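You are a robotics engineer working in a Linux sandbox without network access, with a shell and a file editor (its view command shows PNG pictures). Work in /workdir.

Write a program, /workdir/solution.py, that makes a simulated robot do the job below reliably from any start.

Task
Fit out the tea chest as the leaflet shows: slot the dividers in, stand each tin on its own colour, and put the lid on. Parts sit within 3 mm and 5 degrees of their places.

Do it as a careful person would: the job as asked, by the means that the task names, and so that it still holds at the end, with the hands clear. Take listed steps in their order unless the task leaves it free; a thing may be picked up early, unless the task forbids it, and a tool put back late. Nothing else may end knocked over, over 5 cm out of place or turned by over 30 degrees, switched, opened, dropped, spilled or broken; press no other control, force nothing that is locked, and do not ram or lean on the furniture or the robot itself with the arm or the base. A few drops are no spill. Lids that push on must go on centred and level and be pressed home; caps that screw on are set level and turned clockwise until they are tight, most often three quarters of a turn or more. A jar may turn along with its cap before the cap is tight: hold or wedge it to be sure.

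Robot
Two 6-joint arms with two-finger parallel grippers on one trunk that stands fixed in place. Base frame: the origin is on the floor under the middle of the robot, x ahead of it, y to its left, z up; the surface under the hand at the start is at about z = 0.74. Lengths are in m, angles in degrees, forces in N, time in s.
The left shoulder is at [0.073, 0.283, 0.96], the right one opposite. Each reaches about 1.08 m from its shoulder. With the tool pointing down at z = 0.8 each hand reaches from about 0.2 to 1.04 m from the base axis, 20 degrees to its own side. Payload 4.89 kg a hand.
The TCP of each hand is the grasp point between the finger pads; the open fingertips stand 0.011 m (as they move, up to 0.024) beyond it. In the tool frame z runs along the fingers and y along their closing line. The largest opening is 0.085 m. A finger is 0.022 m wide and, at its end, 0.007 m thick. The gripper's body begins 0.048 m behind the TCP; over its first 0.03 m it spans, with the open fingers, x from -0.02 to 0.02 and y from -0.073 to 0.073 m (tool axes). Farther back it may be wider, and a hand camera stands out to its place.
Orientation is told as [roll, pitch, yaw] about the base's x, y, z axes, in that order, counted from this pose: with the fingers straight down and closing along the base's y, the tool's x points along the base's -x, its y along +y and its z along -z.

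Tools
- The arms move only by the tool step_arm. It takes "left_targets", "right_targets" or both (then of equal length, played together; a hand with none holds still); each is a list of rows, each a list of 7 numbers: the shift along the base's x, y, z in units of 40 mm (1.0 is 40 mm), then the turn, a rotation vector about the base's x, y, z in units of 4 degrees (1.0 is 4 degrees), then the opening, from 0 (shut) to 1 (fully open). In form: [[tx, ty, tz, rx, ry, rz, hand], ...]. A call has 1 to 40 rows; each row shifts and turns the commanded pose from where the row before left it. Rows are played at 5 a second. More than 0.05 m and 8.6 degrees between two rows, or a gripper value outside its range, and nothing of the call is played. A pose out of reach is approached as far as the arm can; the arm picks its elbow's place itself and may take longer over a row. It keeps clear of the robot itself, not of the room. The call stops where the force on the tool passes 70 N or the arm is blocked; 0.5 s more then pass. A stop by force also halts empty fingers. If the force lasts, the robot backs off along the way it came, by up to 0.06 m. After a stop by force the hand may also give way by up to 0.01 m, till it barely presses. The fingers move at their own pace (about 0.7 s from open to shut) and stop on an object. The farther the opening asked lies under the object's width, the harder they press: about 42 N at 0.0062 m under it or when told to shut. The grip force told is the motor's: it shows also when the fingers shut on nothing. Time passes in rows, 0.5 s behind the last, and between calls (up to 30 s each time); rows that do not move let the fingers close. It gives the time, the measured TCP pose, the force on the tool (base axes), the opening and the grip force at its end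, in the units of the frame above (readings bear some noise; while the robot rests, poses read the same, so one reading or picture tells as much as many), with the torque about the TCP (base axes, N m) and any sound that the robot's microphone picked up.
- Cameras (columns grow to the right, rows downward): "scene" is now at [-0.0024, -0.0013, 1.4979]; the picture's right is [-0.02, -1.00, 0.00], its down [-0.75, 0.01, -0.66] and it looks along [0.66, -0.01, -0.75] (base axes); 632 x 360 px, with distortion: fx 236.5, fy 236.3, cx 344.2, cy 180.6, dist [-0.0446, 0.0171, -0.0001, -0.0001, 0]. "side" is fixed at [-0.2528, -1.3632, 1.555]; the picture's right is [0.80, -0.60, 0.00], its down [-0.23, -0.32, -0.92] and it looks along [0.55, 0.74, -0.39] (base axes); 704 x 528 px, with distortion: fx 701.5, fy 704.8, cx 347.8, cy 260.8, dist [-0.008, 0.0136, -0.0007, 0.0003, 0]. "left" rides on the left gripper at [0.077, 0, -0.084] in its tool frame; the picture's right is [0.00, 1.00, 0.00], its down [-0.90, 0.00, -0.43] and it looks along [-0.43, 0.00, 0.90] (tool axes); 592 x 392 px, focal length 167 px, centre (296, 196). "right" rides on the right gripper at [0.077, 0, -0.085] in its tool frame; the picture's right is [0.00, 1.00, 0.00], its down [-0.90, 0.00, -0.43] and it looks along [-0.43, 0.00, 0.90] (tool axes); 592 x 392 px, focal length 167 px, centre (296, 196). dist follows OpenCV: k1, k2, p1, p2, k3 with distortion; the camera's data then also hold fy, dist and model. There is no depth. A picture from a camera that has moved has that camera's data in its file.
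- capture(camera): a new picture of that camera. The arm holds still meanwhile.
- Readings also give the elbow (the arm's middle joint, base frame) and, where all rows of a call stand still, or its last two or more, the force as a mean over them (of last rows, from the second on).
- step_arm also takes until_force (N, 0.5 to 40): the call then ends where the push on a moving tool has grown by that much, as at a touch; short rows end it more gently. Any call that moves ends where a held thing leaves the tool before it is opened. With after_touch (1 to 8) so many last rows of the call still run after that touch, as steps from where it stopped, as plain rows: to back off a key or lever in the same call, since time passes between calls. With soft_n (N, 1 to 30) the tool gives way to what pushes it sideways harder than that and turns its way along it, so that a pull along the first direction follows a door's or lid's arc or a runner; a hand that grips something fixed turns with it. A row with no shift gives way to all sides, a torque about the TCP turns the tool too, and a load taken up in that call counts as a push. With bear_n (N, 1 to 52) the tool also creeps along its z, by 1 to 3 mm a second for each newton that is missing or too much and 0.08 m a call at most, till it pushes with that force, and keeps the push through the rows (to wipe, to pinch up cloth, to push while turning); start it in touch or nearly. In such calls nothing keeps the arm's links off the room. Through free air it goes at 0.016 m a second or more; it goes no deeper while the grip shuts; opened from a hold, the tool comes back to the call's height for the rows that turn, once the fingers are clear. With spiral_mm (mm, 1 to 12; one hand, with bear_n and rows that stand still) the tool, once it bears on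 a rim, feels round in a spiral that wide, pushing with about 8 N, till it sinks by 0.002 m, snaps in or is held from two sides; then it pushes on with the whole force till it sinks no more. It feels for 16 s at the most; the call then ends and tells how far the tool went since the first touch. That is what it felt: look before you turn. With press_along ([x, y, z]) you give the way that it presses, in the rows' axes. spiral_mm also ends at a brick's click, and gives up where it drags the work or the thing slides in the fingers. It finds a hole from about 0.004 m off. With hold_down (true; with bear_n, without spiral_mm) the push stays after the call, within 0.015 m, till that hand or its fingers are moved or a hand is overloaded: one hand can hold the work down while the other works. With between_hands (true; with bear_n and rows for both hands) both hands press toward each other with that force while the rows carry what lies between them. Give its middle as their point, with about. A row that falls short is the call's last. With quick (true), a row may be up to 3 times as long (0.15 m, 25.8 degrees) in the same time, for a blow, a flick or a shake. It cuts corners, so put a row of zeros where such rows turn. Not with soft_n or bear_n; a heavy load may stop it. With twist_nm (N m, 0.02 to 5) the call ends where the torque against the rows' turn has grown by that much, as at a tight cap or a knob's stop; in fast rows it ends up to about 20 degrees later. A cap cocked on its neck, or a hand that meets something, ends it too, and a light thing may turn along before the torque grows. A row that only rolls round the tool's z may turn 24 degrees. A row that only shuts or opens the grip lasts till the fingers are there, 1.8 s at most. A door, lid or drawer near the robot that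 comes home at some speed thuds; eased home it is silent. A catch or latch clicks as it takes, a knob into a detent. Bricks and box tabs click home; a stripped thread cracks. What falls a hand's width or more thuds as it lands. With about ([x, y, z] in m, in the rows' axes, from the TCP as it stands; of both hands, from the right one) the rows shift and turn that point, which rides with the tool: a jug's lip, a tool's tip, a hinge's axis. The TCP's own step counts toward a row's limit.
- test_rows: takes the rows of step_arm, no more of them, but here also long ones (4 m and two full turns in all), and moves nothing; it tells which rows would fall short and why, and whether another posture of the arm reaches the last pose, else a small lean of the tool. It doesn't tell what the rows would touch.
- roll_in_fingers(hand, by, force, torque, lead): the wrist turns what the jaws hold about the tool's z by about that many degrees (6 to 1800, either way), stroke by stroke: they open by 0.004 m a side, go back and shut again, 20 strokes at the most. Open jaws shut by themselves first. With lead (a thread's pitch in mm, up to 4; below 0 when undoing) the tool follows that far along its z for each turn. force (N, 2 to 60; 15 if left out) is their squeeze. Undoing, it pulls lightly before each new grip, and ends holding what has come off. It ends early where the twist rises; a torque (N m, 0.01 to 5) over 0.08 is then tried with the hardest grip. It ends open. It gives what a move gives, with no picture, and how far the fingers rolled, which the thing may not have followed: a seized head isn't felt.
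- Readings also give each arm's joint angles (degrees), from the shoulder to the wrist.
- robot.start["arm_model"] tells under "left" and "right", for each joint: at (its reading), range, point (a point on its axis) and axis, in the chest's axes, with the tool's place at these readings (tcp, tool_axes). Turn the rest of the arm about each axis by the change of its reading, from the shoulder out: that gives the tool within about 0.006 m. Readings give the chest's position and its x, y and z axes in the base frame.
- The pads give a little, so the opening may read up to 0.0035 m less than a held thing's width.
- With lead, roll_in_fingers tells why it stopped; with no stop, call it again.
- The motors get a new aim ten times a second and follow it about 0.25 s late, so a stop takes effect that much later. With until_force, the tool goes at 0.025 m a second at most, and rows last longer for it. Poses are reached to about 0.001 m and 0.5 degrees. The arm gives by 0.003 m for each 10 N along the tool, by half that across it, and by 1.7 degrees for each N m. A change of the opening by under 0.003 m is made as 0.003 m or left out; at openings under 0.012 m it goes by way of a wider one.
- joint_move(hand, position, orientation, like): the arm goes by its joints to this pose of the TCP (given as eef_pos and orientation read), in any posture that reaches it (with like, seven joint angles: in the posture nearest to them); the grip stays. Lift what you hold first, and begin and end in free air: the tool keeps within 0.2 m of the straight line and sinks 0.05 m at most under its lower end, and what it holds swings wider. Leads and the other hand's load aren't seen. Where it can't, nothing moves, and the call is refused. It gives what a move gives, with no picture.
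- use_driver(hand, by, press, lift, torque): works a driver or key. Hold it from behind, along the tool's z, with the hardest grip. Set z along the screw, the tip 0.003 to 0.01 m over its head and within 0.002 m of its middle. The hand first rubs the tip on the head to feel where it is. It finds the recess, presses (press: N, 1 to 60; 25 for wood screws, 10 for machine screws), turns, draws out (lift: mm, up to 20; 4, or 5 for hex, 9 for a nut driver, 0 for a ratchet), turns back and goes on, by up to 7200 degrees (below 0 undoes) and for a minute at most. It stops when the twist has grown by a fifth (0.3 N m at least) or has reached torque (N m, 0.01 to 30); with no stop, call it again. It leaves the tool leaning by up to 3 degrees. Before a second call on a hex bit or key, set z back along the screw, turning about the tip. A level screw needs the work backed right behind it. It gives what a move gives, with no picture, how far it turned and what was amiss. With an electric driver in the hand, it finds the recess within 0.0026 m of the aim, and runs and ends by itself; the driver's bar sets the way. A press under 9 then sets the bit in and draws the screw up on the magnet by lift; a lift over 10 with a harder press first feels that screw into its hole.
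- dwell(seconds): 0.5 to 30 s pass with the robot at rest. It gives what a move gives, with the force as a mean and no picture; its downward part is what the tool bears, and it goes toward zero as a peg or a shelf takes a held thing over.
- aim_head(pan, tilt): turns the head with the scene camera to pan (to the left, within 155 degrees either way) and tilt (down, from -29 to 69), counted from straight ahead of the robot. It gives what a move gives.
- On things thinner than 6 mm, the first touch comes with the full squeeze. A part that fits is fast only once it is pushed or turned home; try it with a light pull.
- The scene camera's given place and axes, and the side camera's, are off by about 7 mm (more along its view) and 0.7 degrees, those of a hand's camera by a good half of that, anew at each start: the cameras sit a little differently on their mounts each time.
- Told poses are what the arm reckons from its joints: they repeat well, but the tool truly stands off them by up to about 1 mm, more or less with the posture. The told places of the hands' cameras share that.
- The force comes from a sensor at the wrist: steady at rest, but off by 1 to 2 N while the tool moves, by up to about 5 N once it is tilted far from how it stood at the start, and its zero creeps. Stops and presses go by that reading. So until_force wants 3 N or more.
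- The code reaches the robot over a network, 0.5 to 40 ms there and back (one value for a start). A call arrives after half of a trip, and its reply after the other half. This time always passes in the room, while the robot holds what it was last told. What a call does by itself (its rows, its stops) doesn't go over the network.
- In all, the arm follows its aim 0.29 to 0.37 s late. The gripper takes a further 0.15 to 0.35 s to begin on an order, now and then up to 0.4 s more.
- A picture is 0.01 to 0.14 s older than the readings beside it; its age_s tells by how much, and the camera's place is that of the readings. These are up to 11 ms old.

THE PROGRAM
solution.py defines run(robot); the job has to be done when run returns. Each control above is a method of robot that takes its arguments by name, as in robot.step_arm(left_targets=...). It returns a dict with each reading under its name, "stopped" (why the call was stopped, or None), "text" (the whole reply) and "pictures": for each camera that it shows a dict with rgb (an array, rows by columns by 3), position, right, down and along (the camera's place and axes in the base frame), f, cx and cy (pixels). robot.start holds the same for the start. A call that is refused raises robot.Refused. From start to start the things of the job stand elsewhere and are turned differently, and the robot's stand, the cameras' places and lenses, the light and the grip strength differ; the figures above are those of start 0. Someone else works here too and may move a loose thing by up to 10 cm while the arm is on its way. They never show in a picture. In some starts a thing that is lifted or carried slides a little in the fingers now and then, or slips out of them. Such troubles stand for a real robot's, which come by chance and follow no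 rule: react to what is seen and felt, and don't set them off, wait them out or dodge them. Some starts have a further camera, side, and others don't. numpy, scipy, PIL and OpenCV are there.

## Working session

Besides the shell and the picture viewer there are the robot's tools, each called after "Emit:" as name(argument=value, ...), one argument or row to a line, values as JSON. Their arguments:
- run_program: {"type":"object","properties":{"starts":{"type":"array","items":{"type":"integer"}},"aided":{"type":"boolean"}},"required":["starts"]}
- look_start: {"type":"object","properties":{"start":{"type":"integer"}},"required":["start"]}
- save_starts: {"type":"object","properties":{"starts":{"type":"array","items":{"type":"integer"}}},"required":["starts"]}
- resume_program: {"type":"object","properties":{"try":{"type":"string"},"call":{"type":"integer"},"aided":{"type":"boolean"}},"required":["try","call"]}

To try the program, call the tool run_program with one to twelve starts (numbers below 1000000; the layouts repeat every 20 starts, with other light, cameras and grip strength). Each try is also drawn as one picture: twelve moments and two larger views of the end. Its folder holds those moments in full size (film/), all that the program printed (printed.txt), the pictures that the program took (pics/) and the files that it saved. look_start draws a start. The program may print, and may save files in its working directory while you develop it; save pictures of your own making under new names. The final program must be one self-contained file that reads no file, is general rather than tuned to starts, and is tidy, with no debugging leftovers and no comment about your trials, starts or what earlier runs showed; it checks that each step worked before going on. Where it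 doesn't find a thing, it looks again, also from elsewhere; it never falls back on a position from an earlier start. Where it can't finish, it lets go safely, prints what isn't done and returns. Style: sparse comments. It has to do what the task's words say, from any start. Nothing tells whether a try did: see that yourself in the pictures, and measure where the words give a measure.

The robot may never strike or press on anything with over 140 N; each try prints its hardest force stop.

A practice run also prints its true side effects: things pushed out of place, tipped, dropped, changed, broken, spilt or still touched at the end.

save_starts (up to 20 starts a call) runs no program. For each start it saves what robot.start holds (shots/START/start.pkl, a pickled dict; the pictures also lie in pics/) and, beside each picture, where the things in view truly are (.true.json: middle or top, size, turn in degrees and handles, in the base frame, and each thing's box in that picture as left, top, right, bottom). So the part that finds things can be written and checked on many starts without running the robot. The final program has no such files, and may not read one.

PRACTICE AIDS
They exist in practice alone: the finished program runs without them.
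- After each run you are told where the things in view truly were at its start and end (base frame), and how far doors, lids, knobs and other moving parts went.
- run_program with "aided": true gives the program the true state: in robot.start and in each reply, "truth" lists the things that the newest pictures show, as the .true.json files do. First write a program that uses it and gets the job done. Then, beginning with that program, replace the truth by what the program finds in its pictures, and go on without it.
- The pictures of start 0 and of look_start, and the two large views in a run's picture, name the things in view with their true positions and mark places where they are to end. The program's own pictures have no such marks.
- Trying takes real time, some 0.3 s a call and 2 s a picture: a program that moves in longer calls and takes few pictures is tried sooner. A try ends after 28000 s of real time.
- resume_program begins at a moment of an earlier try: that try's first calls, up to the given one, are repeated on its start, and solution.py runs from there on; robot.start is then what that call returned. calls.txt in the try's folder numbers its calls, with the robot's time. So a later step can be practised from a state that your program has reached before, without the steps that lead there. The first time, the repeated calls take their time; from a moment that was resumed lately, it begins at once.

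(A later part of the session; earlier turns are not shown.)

```bash
cd /workdir && ls && cat mk.sh && wc -l src/*.py && cat src/a_base.py src/b_pictures.py
```

```text
__pycache__
crop.py
dev.py
dig.py
mk.sh
mont.py
old
pics
runs
shots
show_truth.py
solution.py
src
start0
t1.py
t2.py
t3.py
t4.py
t5.py
t_div.py
t_tin.py
v
cd /workdir; cat src/[a-y]_*.py src/z_dev.py > solution.py; python3 -m py_compile solution.py
  137 src/a_base.py
  166 src/b_pictures.py
   92 src/c_chest.py
   94 src/d_wood.py
   74 src/e_tins.py
  102 src/g_arm.py
  424 src/h_job.py
   82 src/z_dev.py
 1171 total
"""Fits out the tea chest in the leaflet's order: long dividers, short dividers, tins row by row, lid.

Lengths are in metres and angles in degrees. A thing's pose is that of the middle of its foot.
"""
import cv2
import numpy as np
from scipy.optimize import least_squares
from scipy.spatial.transform import Rotation

TABLE_Z = 0.74
TRAY_FLOOR = 0.004

CHEST_HALF = (0.105, 0.099)
LINER_HALF = (0.091, 0.085)
LIP_HALF = (0.0995, 0.0935)
FLOOR, SHOULDER, RIM = 0.008, 0.034, 0.0426
CELL_PITCH = np.array([0.062, 0.058])
PATCH_PITCH = np.array([0.06186, 0.05783])
PATCH_HALF = (0.0254, 0.0237)

DIVIDER_LENGTH = {"long": 0.189, "short": 0.177}
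DIVIDER_HEIGHT, DIVIDER_THICKNESS = 0.032, 0.004
# Kind, middle and direction of each divider in the chest's frame.
SLOTS = [("long", 0, 0.029, 0), ("long", 0, -0.029, 0), ("short", 0.031, 0, 90), ("short", -0.031, 0, 90)]

TIN_RADIUS, TIN_HEIGHT = 0.022, 0.056
# Column, row and colour of each tea's patch, in the order of the leaflet.
TEAS = {
    "camomile": (1, 1, (140, 110, 22)),
    "ginger": (0, 1, (150, 70, 14)),
    "rooibos": (-1, 1, (112, 28, 18)),
    "assam": (1, 0, (36, 62, 104)),
    "sencha": (0, 0, (30, 88, 78)),
    "mint": (-1, 0, (46, 82, 28)),
    "oolong": (1, -1, (30, 28, 26)),
    "rose": (0, -1, (138, 82, 86)),
    "berry": (-1, -1, (56, 28, 60)),
}

LID_HALF = (0.105, 0.099)
LID_WALL, LID_HEIGHT, KNOB_TOP = 0.005, 0.039, 0.064

CREAM = np.array([150.0, 122.0, 88.0])
WOOD = np.array([132.0, 92.0, 57.0])
DIVIDER_COLOUR = {"long": np.array([66.0, 45.0, 34.0]), "short": np.array([165.0, 137.0, 108.0])}

UP = np.array([0.0, 0.0, 1.0])


class Trouble(Exception):
    """Something that keeps the job from going on."""


# ---------------------------------------------------------------- geometry

def wrap(angle, period=360):
    return (angle + period / 2) % period - period / 2


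class Pose:
    """A place and an attitude. The yaw isn't wrapped, so that it tells how far a wrist is wound."""

    def __init__(self, x=0.0, y=0.0, z=0.0, yaw=0.0, pitch=0.0, roll=0.0):
        self.values = np.array([x, y, z, yaw, pitch, roll], float)
        self.x, self.y, self.z, self.yaw, self.pitch, self.roll = self.values
        self.place = self.values[:3]
        self.axes = Rotation.from_euler("ZYX", self.values[3:], degrees=True).as_matrix()

    @staticmethod
    def of(place, axes, near_yaw):
        yaw, pitch, roll = Rotation.from_matrix(axes).as_euler("ZYX", degrees=True)
        return Pose(*place, near_yaw + wrap(yaw - near_yaw), pitch, roll)

    def __mul__(self, other):
        return Pose.of(self.world(other.place), self.axes @ other.axes, self.yaw + other.yaw)

    def __invert__(self):
        return Pose.of(self.local(np.zeros(3)), self.axes.T, -self.yaw)

    def world(self, points):
        return np.asarray(points, float) @ self.axes.T + self.place

    def local(self, points):
        return (np.asarray(points, float) - self.place) @ self.axes

    def but(self, **changes):
        return Pose(**{**dict(zip(("x", "y", "z", "yaw", "pitch", "roll"), self.values)), **changes})

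    def raised(self, height):
        return self.but(z=self.z + height)

    def apart(self, other):
        return float(np.hypot(self.x - other.x, self.y - other.y))


def cell_pose(chest, tea):
    return chest * Pose(*(CELL_PITCH * TEAS[tea][:2]), FLOOR)


def slot_pose(chest, slot):
    _, x, y, yaw = slot
    return chest * Pose(x, y, FLOOR, yaw)


def box(pose, half_x, half_y, height):
    return pose, np.array([-half_x, -half_y, 0]), np.array([half_x, half_y, height])


def divider_box(pose, kind):
    return box(pose, DIVIDER_LENGTH[kind] / 2 + 0.001, DIVIDER_THICKNESS, DIVIDER_HEIGHT + 0.001)


def tin_boxes(pose):
    return [box(pose * Pose(yaw=yaw), TIN_RADIUS + 0.001, 0.01, TIN_HEIGHT + 0.001) for yaw in (0, 45, 90, 135)]


def unblocked(eye, points, boxes):
    """Which points are seen from the eye past all the boxes."""
    clear = np.ones(len(points), bool)
    for pose, low, high in boxes:
        start = pose.local(eye)
        ray = pose.local(points) - start
        ray[np.abs(ray) < 1e-9] = 1e-9
        a, b = (low - start) / ray, (high - start) / ray
        enter, leave = np.minimum(a, b).max(1), np.maximum(a, b).min(1)
        clear &= (enter > leave) | (enter > 0.985) | (leave < 0)
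    return clear


def outside(points, boxes, margin=0.0):
    """Which points lie, seen from above, beside all the boxes."""
    clear = np.ones(points.shape[:-1], bool)
    for pose, _, high in boxes:
        clear &= (np.abs(pose.local(points))[..., :2] > high[:2] + margin).any(-1)
    return clear


# ---------------------------------------------------------------- pictures

class View:
    """A picture with its camera. mount corrects the told place: a shift and a turn in the camera's axes."""

    def __init__(self, picture, mount=(0,) * 6, gain=1.0, opening=None):
        self.picture, self.opening = picture, opening
        self.rgb = picture["rgb"].astype(np.float32) * np.float32(gain)
        self.smooth = cv2.GaussianBlur(self.rgb, (0, 0), 0.7)
        u, _, v = np.linalg.svd(np.array([picture[axis] for axis in ("right", "down", "along")], float))
        self.told_axes = u @ v
        self.remount(mount)

    def remount(self, mount):
        self.eye = np.asarray(self.picture["position"], float) + np.asarray(mount[:3]) @ self.told_axes
        self.axes = Rotation.from_rotvec(mount[3:], degrees=True).as_matrix() @ self.told_axes

    def project(self, points):
        picture = self.picture
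        seen = (np.asarray(points, float) - self.eye) @ self.axes.T
        xy = seen[..., :2] / np.maximum(seen[..., 2:], 1e-4)
        if picture.get("dist") is not None:
            r2 = np.minimum((xy ** 2).sum(-1, keepdims=True), 3)
            xy = xy * (1 + picture["dist"][0] * r2 + picture["dist"][1] * r2 ** 2)
        return xy * [picture["f"], picture.get("fy", picture["f"])] + [picture["cx"] - 0.5, picture["cy"] - 0.5]

    def shows(self, pixels):
        """Which pixels lie in the picture and beside the camera's own gripper."""
        height, width = self.rgb.shape[:2]
        u, v = pixels[..., 0], pixels[..., 1]
        inside = (u > 4) & (u < width - 5) & (v > 4) & (v < height - 5)
        if self.opening is None:
            return inside
        f = self.picture["f"]
        x, y = np.abs(u - self.picture["cx"]) / f, (v - self.picture["cy"]) / f
        past_tips = y < 0.04 + 0.8 * self.opening + 0.55 * np.maximum(x - 0.52, 0)
        between = (x < self.opening * 3.9 - 0.035) & (y < 0.7)
        return inside & (past_tips | between)

    def sees(self, points, boxes=()):
        return self.shows(self.project(points)) & unblocked(self.eye, points, boxes)

    def sample(self, pixels, sharp=False):
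        grid = np.clip(pixels, -9, 9999).astype(np.float32).reshape(len(pixels), -1, 2)
        image = self.rgb if sharp else self.smooth
        colours = cv2.remap(image, grid[..., 0], grid[..., 1], cv2.INTER_LINEAR, borderMode=cv2.BORDER_REPLICATE)
        return colours.reshape(*pixels.shape[:-1], 3)

    def colour(self, points, boxes=()):
        """The median colour at those of the points that are in sight, or None."""
        seen = self.sees(points, boxes)
        return np.median(self.sample(self.project(points[seen])), 0) if seen.sum() >= 3 else None

    def plan(self, middle, half, step):
        """The level plane around a pose as a map, x along the columns and y along the rows.

        Returns its points, their colours and which of them the picture shows.
        """
        axis = np.arange(-round(half / step), round(half / step) + 1) * step
        x, y = np.meshgrid(middle.x + axis, middle.y + axis)
        points = np.stack([x, y, np.full_like(x, middle.z)], -1)
        pixels = self.project(points)
        return points, self.sample(pixels, sharp=True), self.shows(pixels)


def tint(rgb, light=0.3):
    """Colour features that depend little on shade."""
    logs = np.log(np.asarray(rgb, np.float32) + 8)
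    return np.stack([logs[..., 0] - logs[..., 1], logs[..., 2] - logs[..., 1], light * logs.mean(-1)], -1)


def likeness(rgb, colour, spread, light=0.3):
    return np.exp(-((tint(rgb, light) - tint(colour, light)) ** 2).sum(-1) / (2 * spread ** 2))


# ---------------------------------------------------------------- edge fitting
# An edge model is an array of rows: point, tangent, outward direction, colour step outward (zeros: any step).

def edge_line(start, end, outward, contrast=(0, 0, 0), count=9):
    start, end = np.array(start, float), np.array(end, float)
    tangent = (end - start) / np.linalg.norm(end - start)
    step = np.array(contrast, float) / max(np.linalg.norm(contrast), 1e-9)
    return np.hstack([np.linspace(start, end, count), np.tile(np.r_[tangent, outward, step], (count, 1))])


def edge_rectangle(middle, half, contrast=(0, 0, 0), count=9, part=0.8):
    sides = []
    for outward in np.array([[1.0, 0, 0], [0, 1, 0], [-1, 0, 0], [0, -1, 0]]):
        centre = middle + outward * [*half, 0]
        along = np.cross(UP, outward) * [*half, 0] * part
        sides.append(edge_line(centre - along, centre + along, outward, contrast, count))
    return np.vstack(sides)


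def circle(count):
    angles = np.arange(count) * 2 * np.pi / count
    return np.c_[np.cos(angles), np.sin(angles), np.zeros(count)]


def edge_circle(radius, height, count=72):
    outward = circle(count)
    return np.hstack([radius * outward + height * UP, np.cross(UP, outward), outward, 0 * outward])


class Sighting:
    """Where a picture shows the edges of a model, looked for within reach pixels of the given pose."""

    def __init__(self, view, edges, pose, reach, boxes=()):
        edges = edges[view.sees(pose.world(edges[:, :3]), boxes)]
        points = pose.world(edges[:, :3])
        pixels = view.project(points)
        self.view, self.expected = view, len(edges)
        self.edges, self.pixels, self.normals = edges, pixels, pixels
        if not self.expected:
            return
        along, outward = (view.project(points + 1e-4 * edges[:, k:k + 3] @ pose.axes.T) - pixels for k in (3, 6))
        along /= np.linalg.norm(along, axis=1, keepdims=True) + 1e-12
        normals = along[:, ::-1] * [1, -1]
        normals *= np.sign((normals * outward).sum(1, keepdims=True))
        offsets = np.arange(-reach - 0.75, reach + 0.76, 0.25)
        line = pixels[:, None] + offsets[:, None] * normals[:, None]
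        profile = sum(view.sample(line + shift * along[:, None]) for shift in (-1, 0, 1)) / 3
        slope, offsets = profile[:, 6:] - profile[:, :-6], offsets[3:-3]
        signed = (slope * edges[:, None, 9:]).sum(-1)
        strength = np.where(edges[:, 9:].any(1)[:, None], signed, np.linalg.norm(slope, axis=-1))
        peaks = np.zeros_like(strength)
        middle = strength[:, 1:-1]
        peaks[:, 1:-1] = middle * (middle >= strength[:, :-2]) * (middle >= strength[:, 2:])
        best = (peaks * (1 - 0.5 * (offsets / reach) ** 2)).argmax(1)
        top = peaks[np.arange(len(best)), best]
        weight = np.clip(strength - 0.7 * top[:, None], 0, None) * (np.abs(offsets - offsets[best, None]) < 1.6)
        shift = (weight * offsets).sum(1) / (weight.sum(1) + 1e-9)
        found = top > 3
        self.edges, self.normals = edges[found], normals[found]
        self.pixels = (pixels + shift[:, None] * normals)[found]

    def misses(self, pose):
        return ((self.view.project(pose.world(self.edges[:, :3])) - self.pixels) * self.normals).sum(1)

    def support(self, pose):
        return (np.abs(self.misses(pose)) < 0.8).sum() / max(self.expected, 1)


def fit_pose(views, model, pose, free=("x", "y", "yaw"), reaches=(6, 4, 2.5, 2.5)):
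    """Fits the free parts of a pose, in its own axes. model(pose) gives edges and the boxes that may hide them.

    Returns the pose and the share of its visible edges that the pictures bear out.
    """
    unit = np.array([0.001 if name in ("x", "y", "z") else 0.5 for name in free])

    def shifted(change):
        return pose * Pose(**dict(zip(free, change * unit)))

    def misses(change):
        trial = shifted(change)
        return np.concatenate([sighting.misses(trial) for sighting in sightings] + [0.02 * change])

    for reach in reaches:
        edges, boxes = model(pose)
        sightings = [Sighting(view, edges, pose, reach, boxes) for view in views]
        if sum(len(sighting.edges) for sighting in sightings) < 10:
            return pose, 0.0
        pose = shifted(least_squares(misses, np.zeros(len(free)), loss="cauchy", f_scale=reach / 6).x)
    return pose, min(sighting.support(pose) for sighting in sightings)
```

```bash
cd /workdir && cat src/c_chest.py src/d_wood.py
```

```text
# ---------------------------------------------------------------- the chest

def chest_boxes(chest, slots=(), teas=()):
    boxes = []
    for axis, yaw in ((0, 0), (1, 90), (0, 180), (1, 270)):
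        inner, outer = LINER_HALF[axis] - 0.0005, LIP_HALF[axis] - 0.001
        wall = chest * Pose(yaw=yaw) * Pose((inner + outer) / 2)
        boxes.append(box(wall, (outer - inner) / 2, LIP_HALF[1 - axis], RIM))
    boxes += [divider_box(slot_pose(chest, slot), slot[0]) for slot in slots]
    return boxes + [part for tea in teas for part in tin_boxes(cell_pose(chest, tea))]


def chest_model(slots=(), teas=(), others=()):
    """The chest with these slots and cells filled; others are further boxes in the way."""
    parts = [edge_rectangle(np.r_[PATCH_PITCH * (column, row), FLOOR], PATCH_HALF, CREAM - colour, 7)
             for tea, (column, row, colour) in TEAS.items() if tea not in teas]
    if slots:
        parts.append(edge_rectangle(UP * RIM, LINER_HALF, count=36, part=0.93))
        parts.append(edge_rectangle(UP * SHOULDER, CHEST_HALF, count=24, part=0.93))
    edges = np.vstack(parts)
    return lambda pose: (edges, chest_boxes(pose, slots, teas) + list(others))


def chest_probes(teas):
    """Points of the chest and the colours that they show from above."""
    probes = []
    for tea, (column, row, colour) in TEAS.items():
        z, spread = (FLOOR + TIN_HEIGHT, 0.011) if tea in teas else (FLOOR, 0.014)
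        probes += [(*(CELL_PITCH * (column, row) + (dx, dy)), z, *tint(colour))
                   for dx in (-spread, spread) for dy in (-spread, spread)]
    rim = edge_rectangle(UP * RIM, np.add(LINER_HALF, 0.005), count=5)
    return np.array(probes + [(*point, *tint(WOOD)) for point in rim[:, :3]])


def correlation(seen, expected, weight):
    """Normalised correlation over the first axis, each colour feature about its own mean."""
    count = weight.sum(0) + 1e-6
    seen, expected = (weight * (a - (weight * a).sum(0) / count) for a in (seen, expected))
    energy = ((seen ** 2).sum((0, -1)) + 0.3) * ((expected ** 2).sum((0, -1)) + 0.3)
    return (seen * expected).sum((0, -1)) / np.sqrt(energy)


def search_chest(view, near, half, teas=(), yaws=np.arange(-180, 180, 10), step=0.006):
    """The pose at which the picture is most like the chest, and how like it is."""
    probes, margin = chest_probes(teas), int(0.15 / step)
    maps = {}
    for z in set(probes[:, 2]):
        points, rgb, valid = view.plan(near.raised(z), half + margin * step, step)
        maps[z] = tint(cv2.blur(rgb, (3, 3))), valid[..., None].astype(np.float32)
    size = len(points) - 2 * margin
    best, best_score = near, -1
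    for yaw in yaws:
        corners = np.round(Pose(yaw=yaw).world(probes[:, :3]) / step).astype(int) + margin
        seen, weight = (np.array([maps[z][k][row:row + size, column:column + size]
                                  for z, (column, row, _) in zip(probes[:, 2], corners)]) for k in (0, 1))
        score = correlation(seen, probes[:, None, None, 3:].astype(np.float32), weight)
        score *= np.minimum(weight.mean((0, -1)) / 0.6, 1)
        row, column = np.unravel_index(score.argmax(), score.shape)
        if score[row, column] > best_score:
            best, best_score = Pose(*points[row + margin, column + margin, :2], near.z, yaw), score[row, column]
    if step > 0.003:
        return search_chest(view, best, 0.012, teas, best.yaw + np.arange(-10, 11, 2), 0.002)
    return best, float(best_score)


def calibrate(views, chests):
    """The camera's mount and the chest's pose that agree with several views of the empty chest."""
    model, state = chest_model(), np.r_[np.zeros(6), chests[-1].values[:4]]
    unit = np.array([0.001] * 3 + [0.2] * 3 + [0.001] * 3 + [0.5])

    def misses(change):
        trial = state + change * unit
        for view in views:
            view.remount(trial[:6])
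        return np.concatenate([sighting.misses(Pose(*trial[6:])) for sighting in sightings])

    for _ in range(3):
        sightings = [Sighting(view, model(chest)[0], chest, 2.5, chest_boxes(chest))
                     for view, chest in zip(views, chests)]
        state = state + unit * least_squares(misses, np.zeros(10), loss="cauchy", f_scale=0.5).x
        misses(np.zeros(10))
        chests = [Pose(*state[6:])] * len(views)
    return state[:6], chests[0], min(sighting.support(chests[0]) for sighting in sightings)


def white_balance(views, chest):
    """The gains that bring the lines between the patches to their nominal colour."""
    lines = chest.world(edge_rectangle(UP * FLOOR, CELL_PITCH / 2, count=15, part=2)[:, :3])
    colours = [view.colour(lines, chest_boxes(chest)) for view in views]
    return CREAM / np.median([colour for colour in colours if colour is not None], 0)


# ---------------------------------------------------------------- dividers, lid and wall

def ridges(rgb, colour, step):
    """How much each place of a map looks like a narrow strip of wood of this colour."""
    rgb = cv2.GaussianBlur(rgb, (0, 0), 0.001 / step)
    warmth = np.maximum(rgb[..., 0] - 0.8 * rgb[..., 2], 0)
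    disc = cv2.getStructuringElement(cv2.MORPH_ELLIPSE, (int(0.012 / step) | 1,) * 2)
    above = cv2.morphologyEx(warmth, cv2.MORPH_TOPHAT, disc)
    crest = np.clip(4 * warmth / (cv2.dilate(warmth, disc) + 1) - 2.4, 0, 1)
    return np.minimum(above / (warmth + 16) / 0.25, 1) * crest * likeness(rgb, colour, 0.25)


def sweep(feature, points, lines, yaws, step, allowed):
    """The best pose on a map for a figure of weighted lines (start, end, weight), and its score."""
    radius = int(0.16 / step)
    dots = np.vstack([np.c_[np.linspace(start, end, 150), np.full(150, weight / 150)] for start, end, weight in lines])
    best, best_score = None, -np.inf
    for yaw in yaws:
        kernel = np.zeros((2 * radius + 1,) * 2, np.float32)
        columns, rows = np.round(dots[:, :2] @ Pose(yaw=yaw).axes[:2, :2].T / step).astype(int).T + radius
        np.add.at(kernel, (rows, columns), dots[:, 2])
        score = cv2.filter2D(feature.astype(np.float32), -1, kernel, borderType=cv2.BORDER_CONSTANT) * allowed
        at = np.unravel_index(score.argmax(), score.shape)
        if score[at] > best_score:
            best, best_score = Pose(*points[at], yaw), float(score[at])
    return best, best_score


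def search_divider(view, kind, near, half, avoid=(), yaws=np.arange(-90, 90, 1.5), step=0.0015):
    points, rgb, valid = view.plan(near.raised(DIVIDER_HEIGHT), half + 0.1, step)
    clear = outside(points, avoid, 0.004)
    end = DIVIDER_LENGTH[kind] / 2
    lines = [((-end, 0), (end, 0), 1)]
    lines += [((side * (end + 0.002), 0), (side * (end + 0.009), 0), -0.15) for side in (-1, 1)]
    allowed = clear & (np.abs(points - near.place)[..., :2] < half).all(-1)
    pose, score = sweep(ridges(rgb, DIVIDER_COLOUR[kind], step) * valid * clear, points, lines, yaws, step, allowed)
    return pose.raised(-DIVIDER_HEIGHT), score


def divider_model(kind, held=False):
    """The flanks of a divider's top edge."""
    end, side, top = DIVIDER_LENGTH[kind] / 2 - 0.008, DIVIDER_THICKNESS / 2, DIVIDER_HEIGHT
    fall = (0, 0, 0) if held else (-1, -0.4, 0.2) if kind == "long" else (-1, -1, -1)
    edges = np.vstack([edge_line((-end, sign * side, top), (end, sign * side, top), (0, sign, 0), fall, 50)
                       for sign in (-1, 1)])
    return lambda pose: (edges[np.abs(np.abs(edges[:, 0]) - 0.031) > 0.006], ())


def find_end(view, kind, pose, reach=0.02, step=0.00025):
    """The divider's pose, shifted along itself to where its near end shows, and how clearly it does."""
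    along = np.arange(-reach - 0.01, reach + 0.01, step) - DIVIDER_LENGTH[kind] / 2
    x, y = np.meshgrid(along, [-0.004, -0.0008, 0, 0.0008, 0.004])
    pixels = view.project(pose.world(np.dstack([x, y, 0 * x + DIVIDER_HEIGHT])))
    colours = tint(view.sample(pixels) + 6, 0.5)
    strip = colours[1:4].mean(0)
    relief = np.tanh(np.minimum(*(np.linalg.norm(strip - colours[k], axis=1) for k in (0, 4))) / 0.15)
    wide, fine = int(0.01 / step), int(0.0015 / step)
    jumps = np.zeros(len(along))
    for k in range(fine, len(along) - fine):
        jumps[k] = np.tanh(np.linalg.norm(strip[k:k + fine].mean(0) - strip[k - fine:k].mean(0)) / 0.4)
    best, best_score = 0, -1.0
    for k in np.flatnonzero(view.shows(pixels[2, wide - 2 * fine:-wide - 2 * fine])) + wide:
        rise = relief[k:k + wide].mean() - relief[k - 2 * fine:k].mean()
        score = max(jumps[k] - jumps[k + 2 * fine:k + 2 * wide].max(), 0) * rise
        if score > best_score:
            best, best_score = along[k] - step / 2 + DIVIDER_LENGTH[kind] / 2, float(score)
    return pose * Pose(best), best_score


def search_lid(view, near, half, avoid=(), step=0.002):
    points, rgb, valid = view.plan(near.raised(LID_HEIGHT), half + 0.13, step)
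    clear = outside(points, avoid)
    x, y = np.subtract(LID_HALF, LID_WALL / 2)
    corners = [(x, y), (-x, y), (-x, -y), (x, -y)]
    lines = [(corners[k - 1], corners[k], 0.25) for k in range(4)]
    pose, score = sweep(ridges(rgb, WOOD, step) * valid * clear, points, lines, np.arange(-180, 0, 1.5), step, clear)
    return pose.raised(-LID_HEIGHT), score


def lid_model(pose):
    inner = edge_rectangle(UP * LID_HEIGHT, np.subtract(LID_HALF, LID_WALL), (1, 0.3, -0.3), 30, 0.92)
    outer = edge_rectangle(UP * LID_HEIGHT, LID_HALF, (-1, -0.3, 0.1), 30, 0.92)
    return np.vstack([inner, outer]), [box(pose, 0.013, 0.013, KNOB_TOP)]


def search_wall(view, table, step=0.003):
    """Where on the left the green table ends at the wall, and how clearly it does."""
    points, rgb, valid = view.plan(Pose(0.65, 0.65, table), 0.24, step)
    redness = cv2.GaussianBlur(tint(rgb)[..., 0], (0, 0), 1)
    rise = (np.clip(redness[6:] - redness[:-6], -0.1, 0.25) * valid[3:-3]).mean(1)
    row = np.convolve(rise, np.ones(5), "same").argmax()
    return points[row + 3, 0, 1], float(rise[row])
```

```bash
cd /workdir && cat src/e_tins.py src/g_arm.py src/z_dev.py
```

```text
# ---------------------------------------------------------------- the tins

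TOP_RADIUS = 0.0216
GREY = np.array([1.14, 1.0, 0.86])
HUES = {"camomile": 49, "ginger": 26, "rooibos": 5, "assam": 218, "sencha": 181, "mint": 118, "rose": 343, "berry": 271}
NAME_SCALES = (0.77, 0.805)


def search_discs(view, near, half, step=0.00125):
    """The places of tins whose tops show round, on the level of a pose and around it, the clearest first."""
    points, rgb, valid = view.plan(near.raised(TIN_HEIGHT), half + TOP_RADIUS, step)
    dy, dx = np.gradient(np.log(cv2.GaussianBlur(rgb, (0, 0), 1) + 20), axis=(0, 1))
    slope = ((dx + 1j * dy) ** 2).sum(-1) * valid / ((dx ** 2 + dy ** 2).sum(-1) + 0.03 ** 2)
    radius = TOP_RADIUS / step
    axis = np.arange(-round(radius) - 2, round(radius) + 3)
    offset = axis + 1j * axis[:, None]
    ring = np.exp(-0.5 * ((np.abs(offset) - radius) / 0.6) ** 2 + 2j * np.angle(offset))
    ring /= np.abs(ring).sum()
    score = sum(cv2.filter2D(part(slope).astype(np.float32), -1, part(ring).astype(np.float32),
                             borderType=cv2.BORDER_CONSTANT) for part in (np.real, np.imag))
    peaks = (score > 0.45) & (score >= cv2.dilate(score, (np.abs(offset) < 1.8 * radius).astype(np.uint8)))
    return [Pose(x, y, near.z) for x, y, _ in points[peaks][np.argsort(-score[peaks])]]


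def tea_of(colour):
    """The tea whose tin has this colour, or None."""
    if colour is None:
        return None
    hue, saturation, value = cv2.cvtColor(np.float32([[colour / GREY]]), cv2.COLOR_RGB2HSV)[0, 0]
    if saturation < 0.2 and value < 90:
        return "oolong"
    return min(HUES, key=lambda tea: abs(wrap(hue - HUES[tea]))) if saturation > 0.12 else None


def top_colour(view, tin):
    return view.colour(tin.world(np.vstack([radius * circle(36) for radius in (0.015, 0.018)]) + UP * TIN_HEIGHT))


def tin_model(pose):
    return edge_circle(TOP_RADIUS, TIN_HEIGHT), ()


def name_points(pose, scale=1.0, margin=0):
    x, y = np.meshgrid(np.arange(-45 - margin, 46 + margin), np.arange(-15 - margin, 16 + margin))
    return pose.world(np.dstack([x, y, 0 * x]) * 0.0005 * scale)


def lettering(view, points):
    grey = np.log(view.sample(view.project(points)).mean(-1) + 20)
    return grey - cv2.GaussianBlur(grey, (0, 0), 5)


def read_patches(views, chest):
    """The name printed on each patch, as a template for the same name on its tin."""
    names = {}
    for tea, (column, row, _) in TEAS.items():
        points = name_points(chest * Pose(*(PATCH_PITCH * (column, row)), FLOOR))
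        shares = [view.sees(points[::5, ::5].reshape(-1, 3), chest_boxes(chest)).mean() for view in views]
        names[tea] = np.mean([lettering(view, points) for view, share in zip(views, shares) if share == max(shares)], 0)
    return names


def read_name(view, tin, name):
    """The tin's pose, turned as the name on its top runs, and how well that name matches."""
    def match(yaw, scale, detail=lambda image: image):
        seen = lettering(view, name_points(tin.but(yaw=yaw) * Pose(z=TIN_HEIGHT), scale, 4))
        return float(cv2.matchTemplate(detail(seen), detail(name), cv2.TM_CCOEFF_NORMED).max())

    rough = max(range(-90, 90, 6), key=lambda yaw: match(yaw, NAME_SCALES[1]))
    trials = [(rough + flip + change, scale) for flip in (0, 180) for change in range(-6, 7) for scale in NAME_SCALES]
    yaw, scale = max(trials, key=lambda trial: match(*trial) + match(*trial, lambda image: np.diff(image, axis=1)))
    return tin.but(yaw=wrap(yaw)), match(yaw, scale)


# ---------------------------------------------------------------- the arms

MAX_OPENING = 0.085
CAMERA = Pose(-0.077, 0, 0.084)
RESOLUTION = np.array([0.00045] * 3 + [0.3] * 3)


def tip_depth(opening):
    """How far the fingertips stand beyond the TCP."""
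    return 0.024 - 0.013 * (opening / MAX_OPENING) ** 2.7


def eye_at(eye):
    """The pose of the hand that puts its camera at this pose."""
    return eye * ~CAMERA


class Setback(Trouble):
    """Something that another attempt may get past."""


class Arm:
    def __init__(self, robot, side):
        self.robot, self.side = robot, side
        self.mount, self.gain = np.zeros(6), 1.0
        self.read(robot.start)
        self.aim, self.asked_opening = self.pose, MAX_OPENING

    def read(self, reply):
        self.pose = Pose(*reply[self.side + "_eef_pos"], *reply[self.side + "_orientation"][::-1])
        self.opening = reply[self.side + "_width"]
        self.force = np.array(reply[self.side + "_wrist_force"], float)

    def path(self, stops, stride):
        """Poses from the present aim through the stops, a row apart."""
        poses = [self.aim]
        for stop in stops:
            change = stop.values - poses[-1].values
            count = max(np.linalg.norm(change[:3]) / stride, np.linalg.norm(change[3:]) / min(stride * 500, 7.5), 1)
            poses += [Pose(*values) for values in np.linspace(poses[-1].values, stop.values, int(np.ceil(count)) + 1)[1:]]
        return poses

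    def play(self, poses, **options):
        """Goes through the poses; tells why it was stopped, if it was."""
        for first in range(0, len(poses) - 1, 40):
            part = poses[first:first + 41]
            rows = [[*((b.place - a.place) / 0.04).tolist(),
                     *(Rotation.from_matrix(b.axes @ a.axes.T).as_rotvec(degrees=True) / 4).tolist(),
                     self.asked_opening / MAX_OPENING] for a, b in zip(part, part[1:])]
            reply = self.robot.step_arm(**{self.side + "_targets": rows}, **options)
            self.read(reply)
            self.aim = part[-1]
            if reply["stopped"]:
                self.aim = self.pose
                if "row's line" in reply["stopped"]:
                    line = np.vstack([np.linspace(a.values, b.values, 20) for a, b in zip(part, part[1:])])
                    gaps = (line - self.pose.values) * [1, 1, 1, 0.001, 0.001, 0.001]
                    self.aim = Pose(*line[np.linalg.norm(gaps, axis=1).argmin()])
                return reply["stopped"]
        return None

    def move(self, *stops, stride=0.03, rest=2):
        """Goes through the stops in free air. Resting at the last, it also makes up for any drift of the aim."""
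        for _ in range(3):
            stopped = self.play(self.path(stops + stops[-1:] * rest, stride))
            if stopped:
                raise Setback(f"the {self.side} arm was stopped: {stopped}")
            miss = self.pose.values - self.aim.values
            miss[3] = wrap(miss[3])
            if np.linalg.norm(miss[:3]) > 0.006:
                self.aim = Pose(*self.aim.values + miss)
                raise Setback(f"the {self.side} arm fell short of its aim")
            if not rest:
                return
            drift = miss - np.clip(miss, -RESOLUTION, RESOLUTION)
            self.aim, stops = Pose(*self.aim.values + drift), stops[-1:]
            if (np.abs(drift) < 0.6 * RESOLUTION).all():
                return

    def feel(self, *stops, force, stride=0.004):
        """Goes slowly through the stops until it meets this force; tells whether it did."""
        return bool(self.play(self.path(stops, stride), until_force=force))

    def travel(self, stop, height, stride=0.03):
        """Goes to a pose, crossing over at no less than this height."""
        stops = [stop]
        if stop.apart(self.aim) > 0.012 or abs(stop.yaw - self.aim.yaw) > 8:
            if stop.z < height:
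                stops.insert(0, stop.but(z=height))
            if self.aim.z < height - 0.003:
                stops.insert(0, self.aim.but(z=height))
        self.move(*stops, stride=stride)

    def set_opening(self, opening):
        self.asked_opening = float(opening)
        self.play([self.aim] * 4)

    def look(self):
        picture = self.robot.capture(camera=self.side)["pictures"][self.side]
        return View(picture, self.mount, self.gain, self.opening)




# ======================= practice only =======================
import pickle as _pickle, traceback as _tb, time as _time
np.set_printoptions(precision=4, suppress=True, linewidth=200)
Pose.__repr__ = lambda p: "<%.1f %.1f %.1f | %.1f %.1f %.1f>" % (*(p.place * 1000), *p.values[3:])
_S = dict(views=[], n=0, truth={}, t=0, last=None, tag=('calib',), out=[], multi={})
def _p(*a):
    _S['out'].append(' '.join(str(x) for x in a))
def log(*a):
    _p(f"[{_S['n']} {_S['t']:.0f}s]", *[round(float(x), 4) if isinstance(x, (float, np.floating)) else x for x in a])
def tag(*a):
    _S['tag'] = a
def truth(name):
    ts = [t for k, v in _S['multi'].items() if k.startswith(name) or k.endswith(name) for t in v]
    return [Pose(*t['centre'][:2], t['foot_top_z'][0], t['yaw']) for t in ts]
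class _Spy:
    def __init__(s, r): s._r, s.start, s.Refused = r, r.start, r.Refused; s._truth(r.start)
    def _truth(s, o):
        ts = o.get('truth') or []
        for k in {t['name'] for t in ts}:
            _S['multi'][k] = [t for t in ts if t['name'] == k]
        for t in ts:
            k = t['name']; v = (t['centre'], t['yaw'], t['tilt'])
            olds = _S['truth'].setdefault(k, [])
            if any(np.linalg.norm(np.subtract(old[0], v[0])) < 0.0018 and abs(old[1] - v[1]) < 2 for old in olds): continue
            if _S['n']: _p('      TRUTH', k, v)
            if 'divider' not in k: olds.clear()
            olds.append(v)
        if ts: _S['last'] = ts
    def __getattr__(s, name):
        def call(**kw):
            o = getattr(s._r, name)(**kw); _S['n'] += 1; _S['t'] = o.get('time_s', _S['t'])
            if name == 'step_arm':
                h = 'left' if 'left_targets' in kw else 'right'
                known = ('time_s', 'left_', 'right_', 'chest', 'head', 'stops so far', 'left joints allow', 'right joints allow')
                extra = [l[:230].replace('the force on the tool changed by as much as was asked; the commanded pose now lies on the row\'s line, as far along as the tool got', 'TOUCH') for l in o['text'].split('\n') if not l.startswith(known)]
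                _p(f"   {_S['n']} {h[0]} {len(kw[h+'_targets'])}r", o[h+'_eef_pos'], o[h+'_orientation'], 'w', o[h+'_width'], o[h+'_gripper_force'], 'F', o[h+'_wrist_force'], o[h+'_wrist_torque'], *extra)
            s._truth(o)
            return o
        return call
_look = Arm.look
def _look2(self):
    v = _look(self)
    name = f"w{_S['n']:03d}_{self.side[0]}.png"
    cv2.imwrite(name, v.picture['rgb'][..., ::-1])
    _S['views'].append(dict(n=_S['n'], file=name, side=self.side, picture={k: x for k, x in v.picture.items() if k != 'rgb'}, mount=self.mount, gain=self.gain, opening=self.opening, pose=self.pose.values, truth=_S['last'], tag=_S['tag']))
    return v
Arm.look = _look2
_run = run
def run(robot):
    t0 = _time.process_time()
    try: _run(_Spy(robot))
    except Exception: _p(_tb.format_exc()); print(_tb.format_exc().strip().split('\n')[-1][:150])
    finally:
        _pickle.dump(_S['views'], open('views.pkl', 'wb'))
        open('log.txt', 'w').write('\n'.join(_S['out']) + '\n')
        print('END calls', _S['n'], 'cpu', round(_time.process_time() - t0))
_play = Arm.play
def _play2(self, poses, **k):
    r = _play(self, poses, **k)
    d = (self.pose.values - self.aim.values) * [1000, 1000, 1000, 1, 1, 1]; d[3] = wrap(d[3])
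    for i in range(len(_S['out']) - 1, -1, -1):
        if _S['out'][i].startswith(f"   {_S['n']} "): _S['out'][i] += ' ERR ' + ' '.join('%.1f' % a for a in d); break
    return r
Arm.play = _play2

def _inhand(arm):
    best = None
    for t in _S['last'] or []:
        if any(w in t['name'] for w in ('tin', 'divider', 'lid')):
            p = ~arm.pose * Pose(*t['centre'], t['yaw'])
            if np.linalg.norm(p.place) < 0.07 and (best is None or np.linalg.norm(p.place) < np.linalg.norm(best[0].place)): best = p, t
    return best
_play3 = Arm.play
def _play4(self, poses, **k):
    r = _play3(self, poses, **k)
    if self.asked_opening == 0:
        b = _inhand(self)
        _p('        HELD', b and (b[1]['name'], b[0], 'tilt', b[1]['tilt']))
    return r
Arm.play = _play4
```

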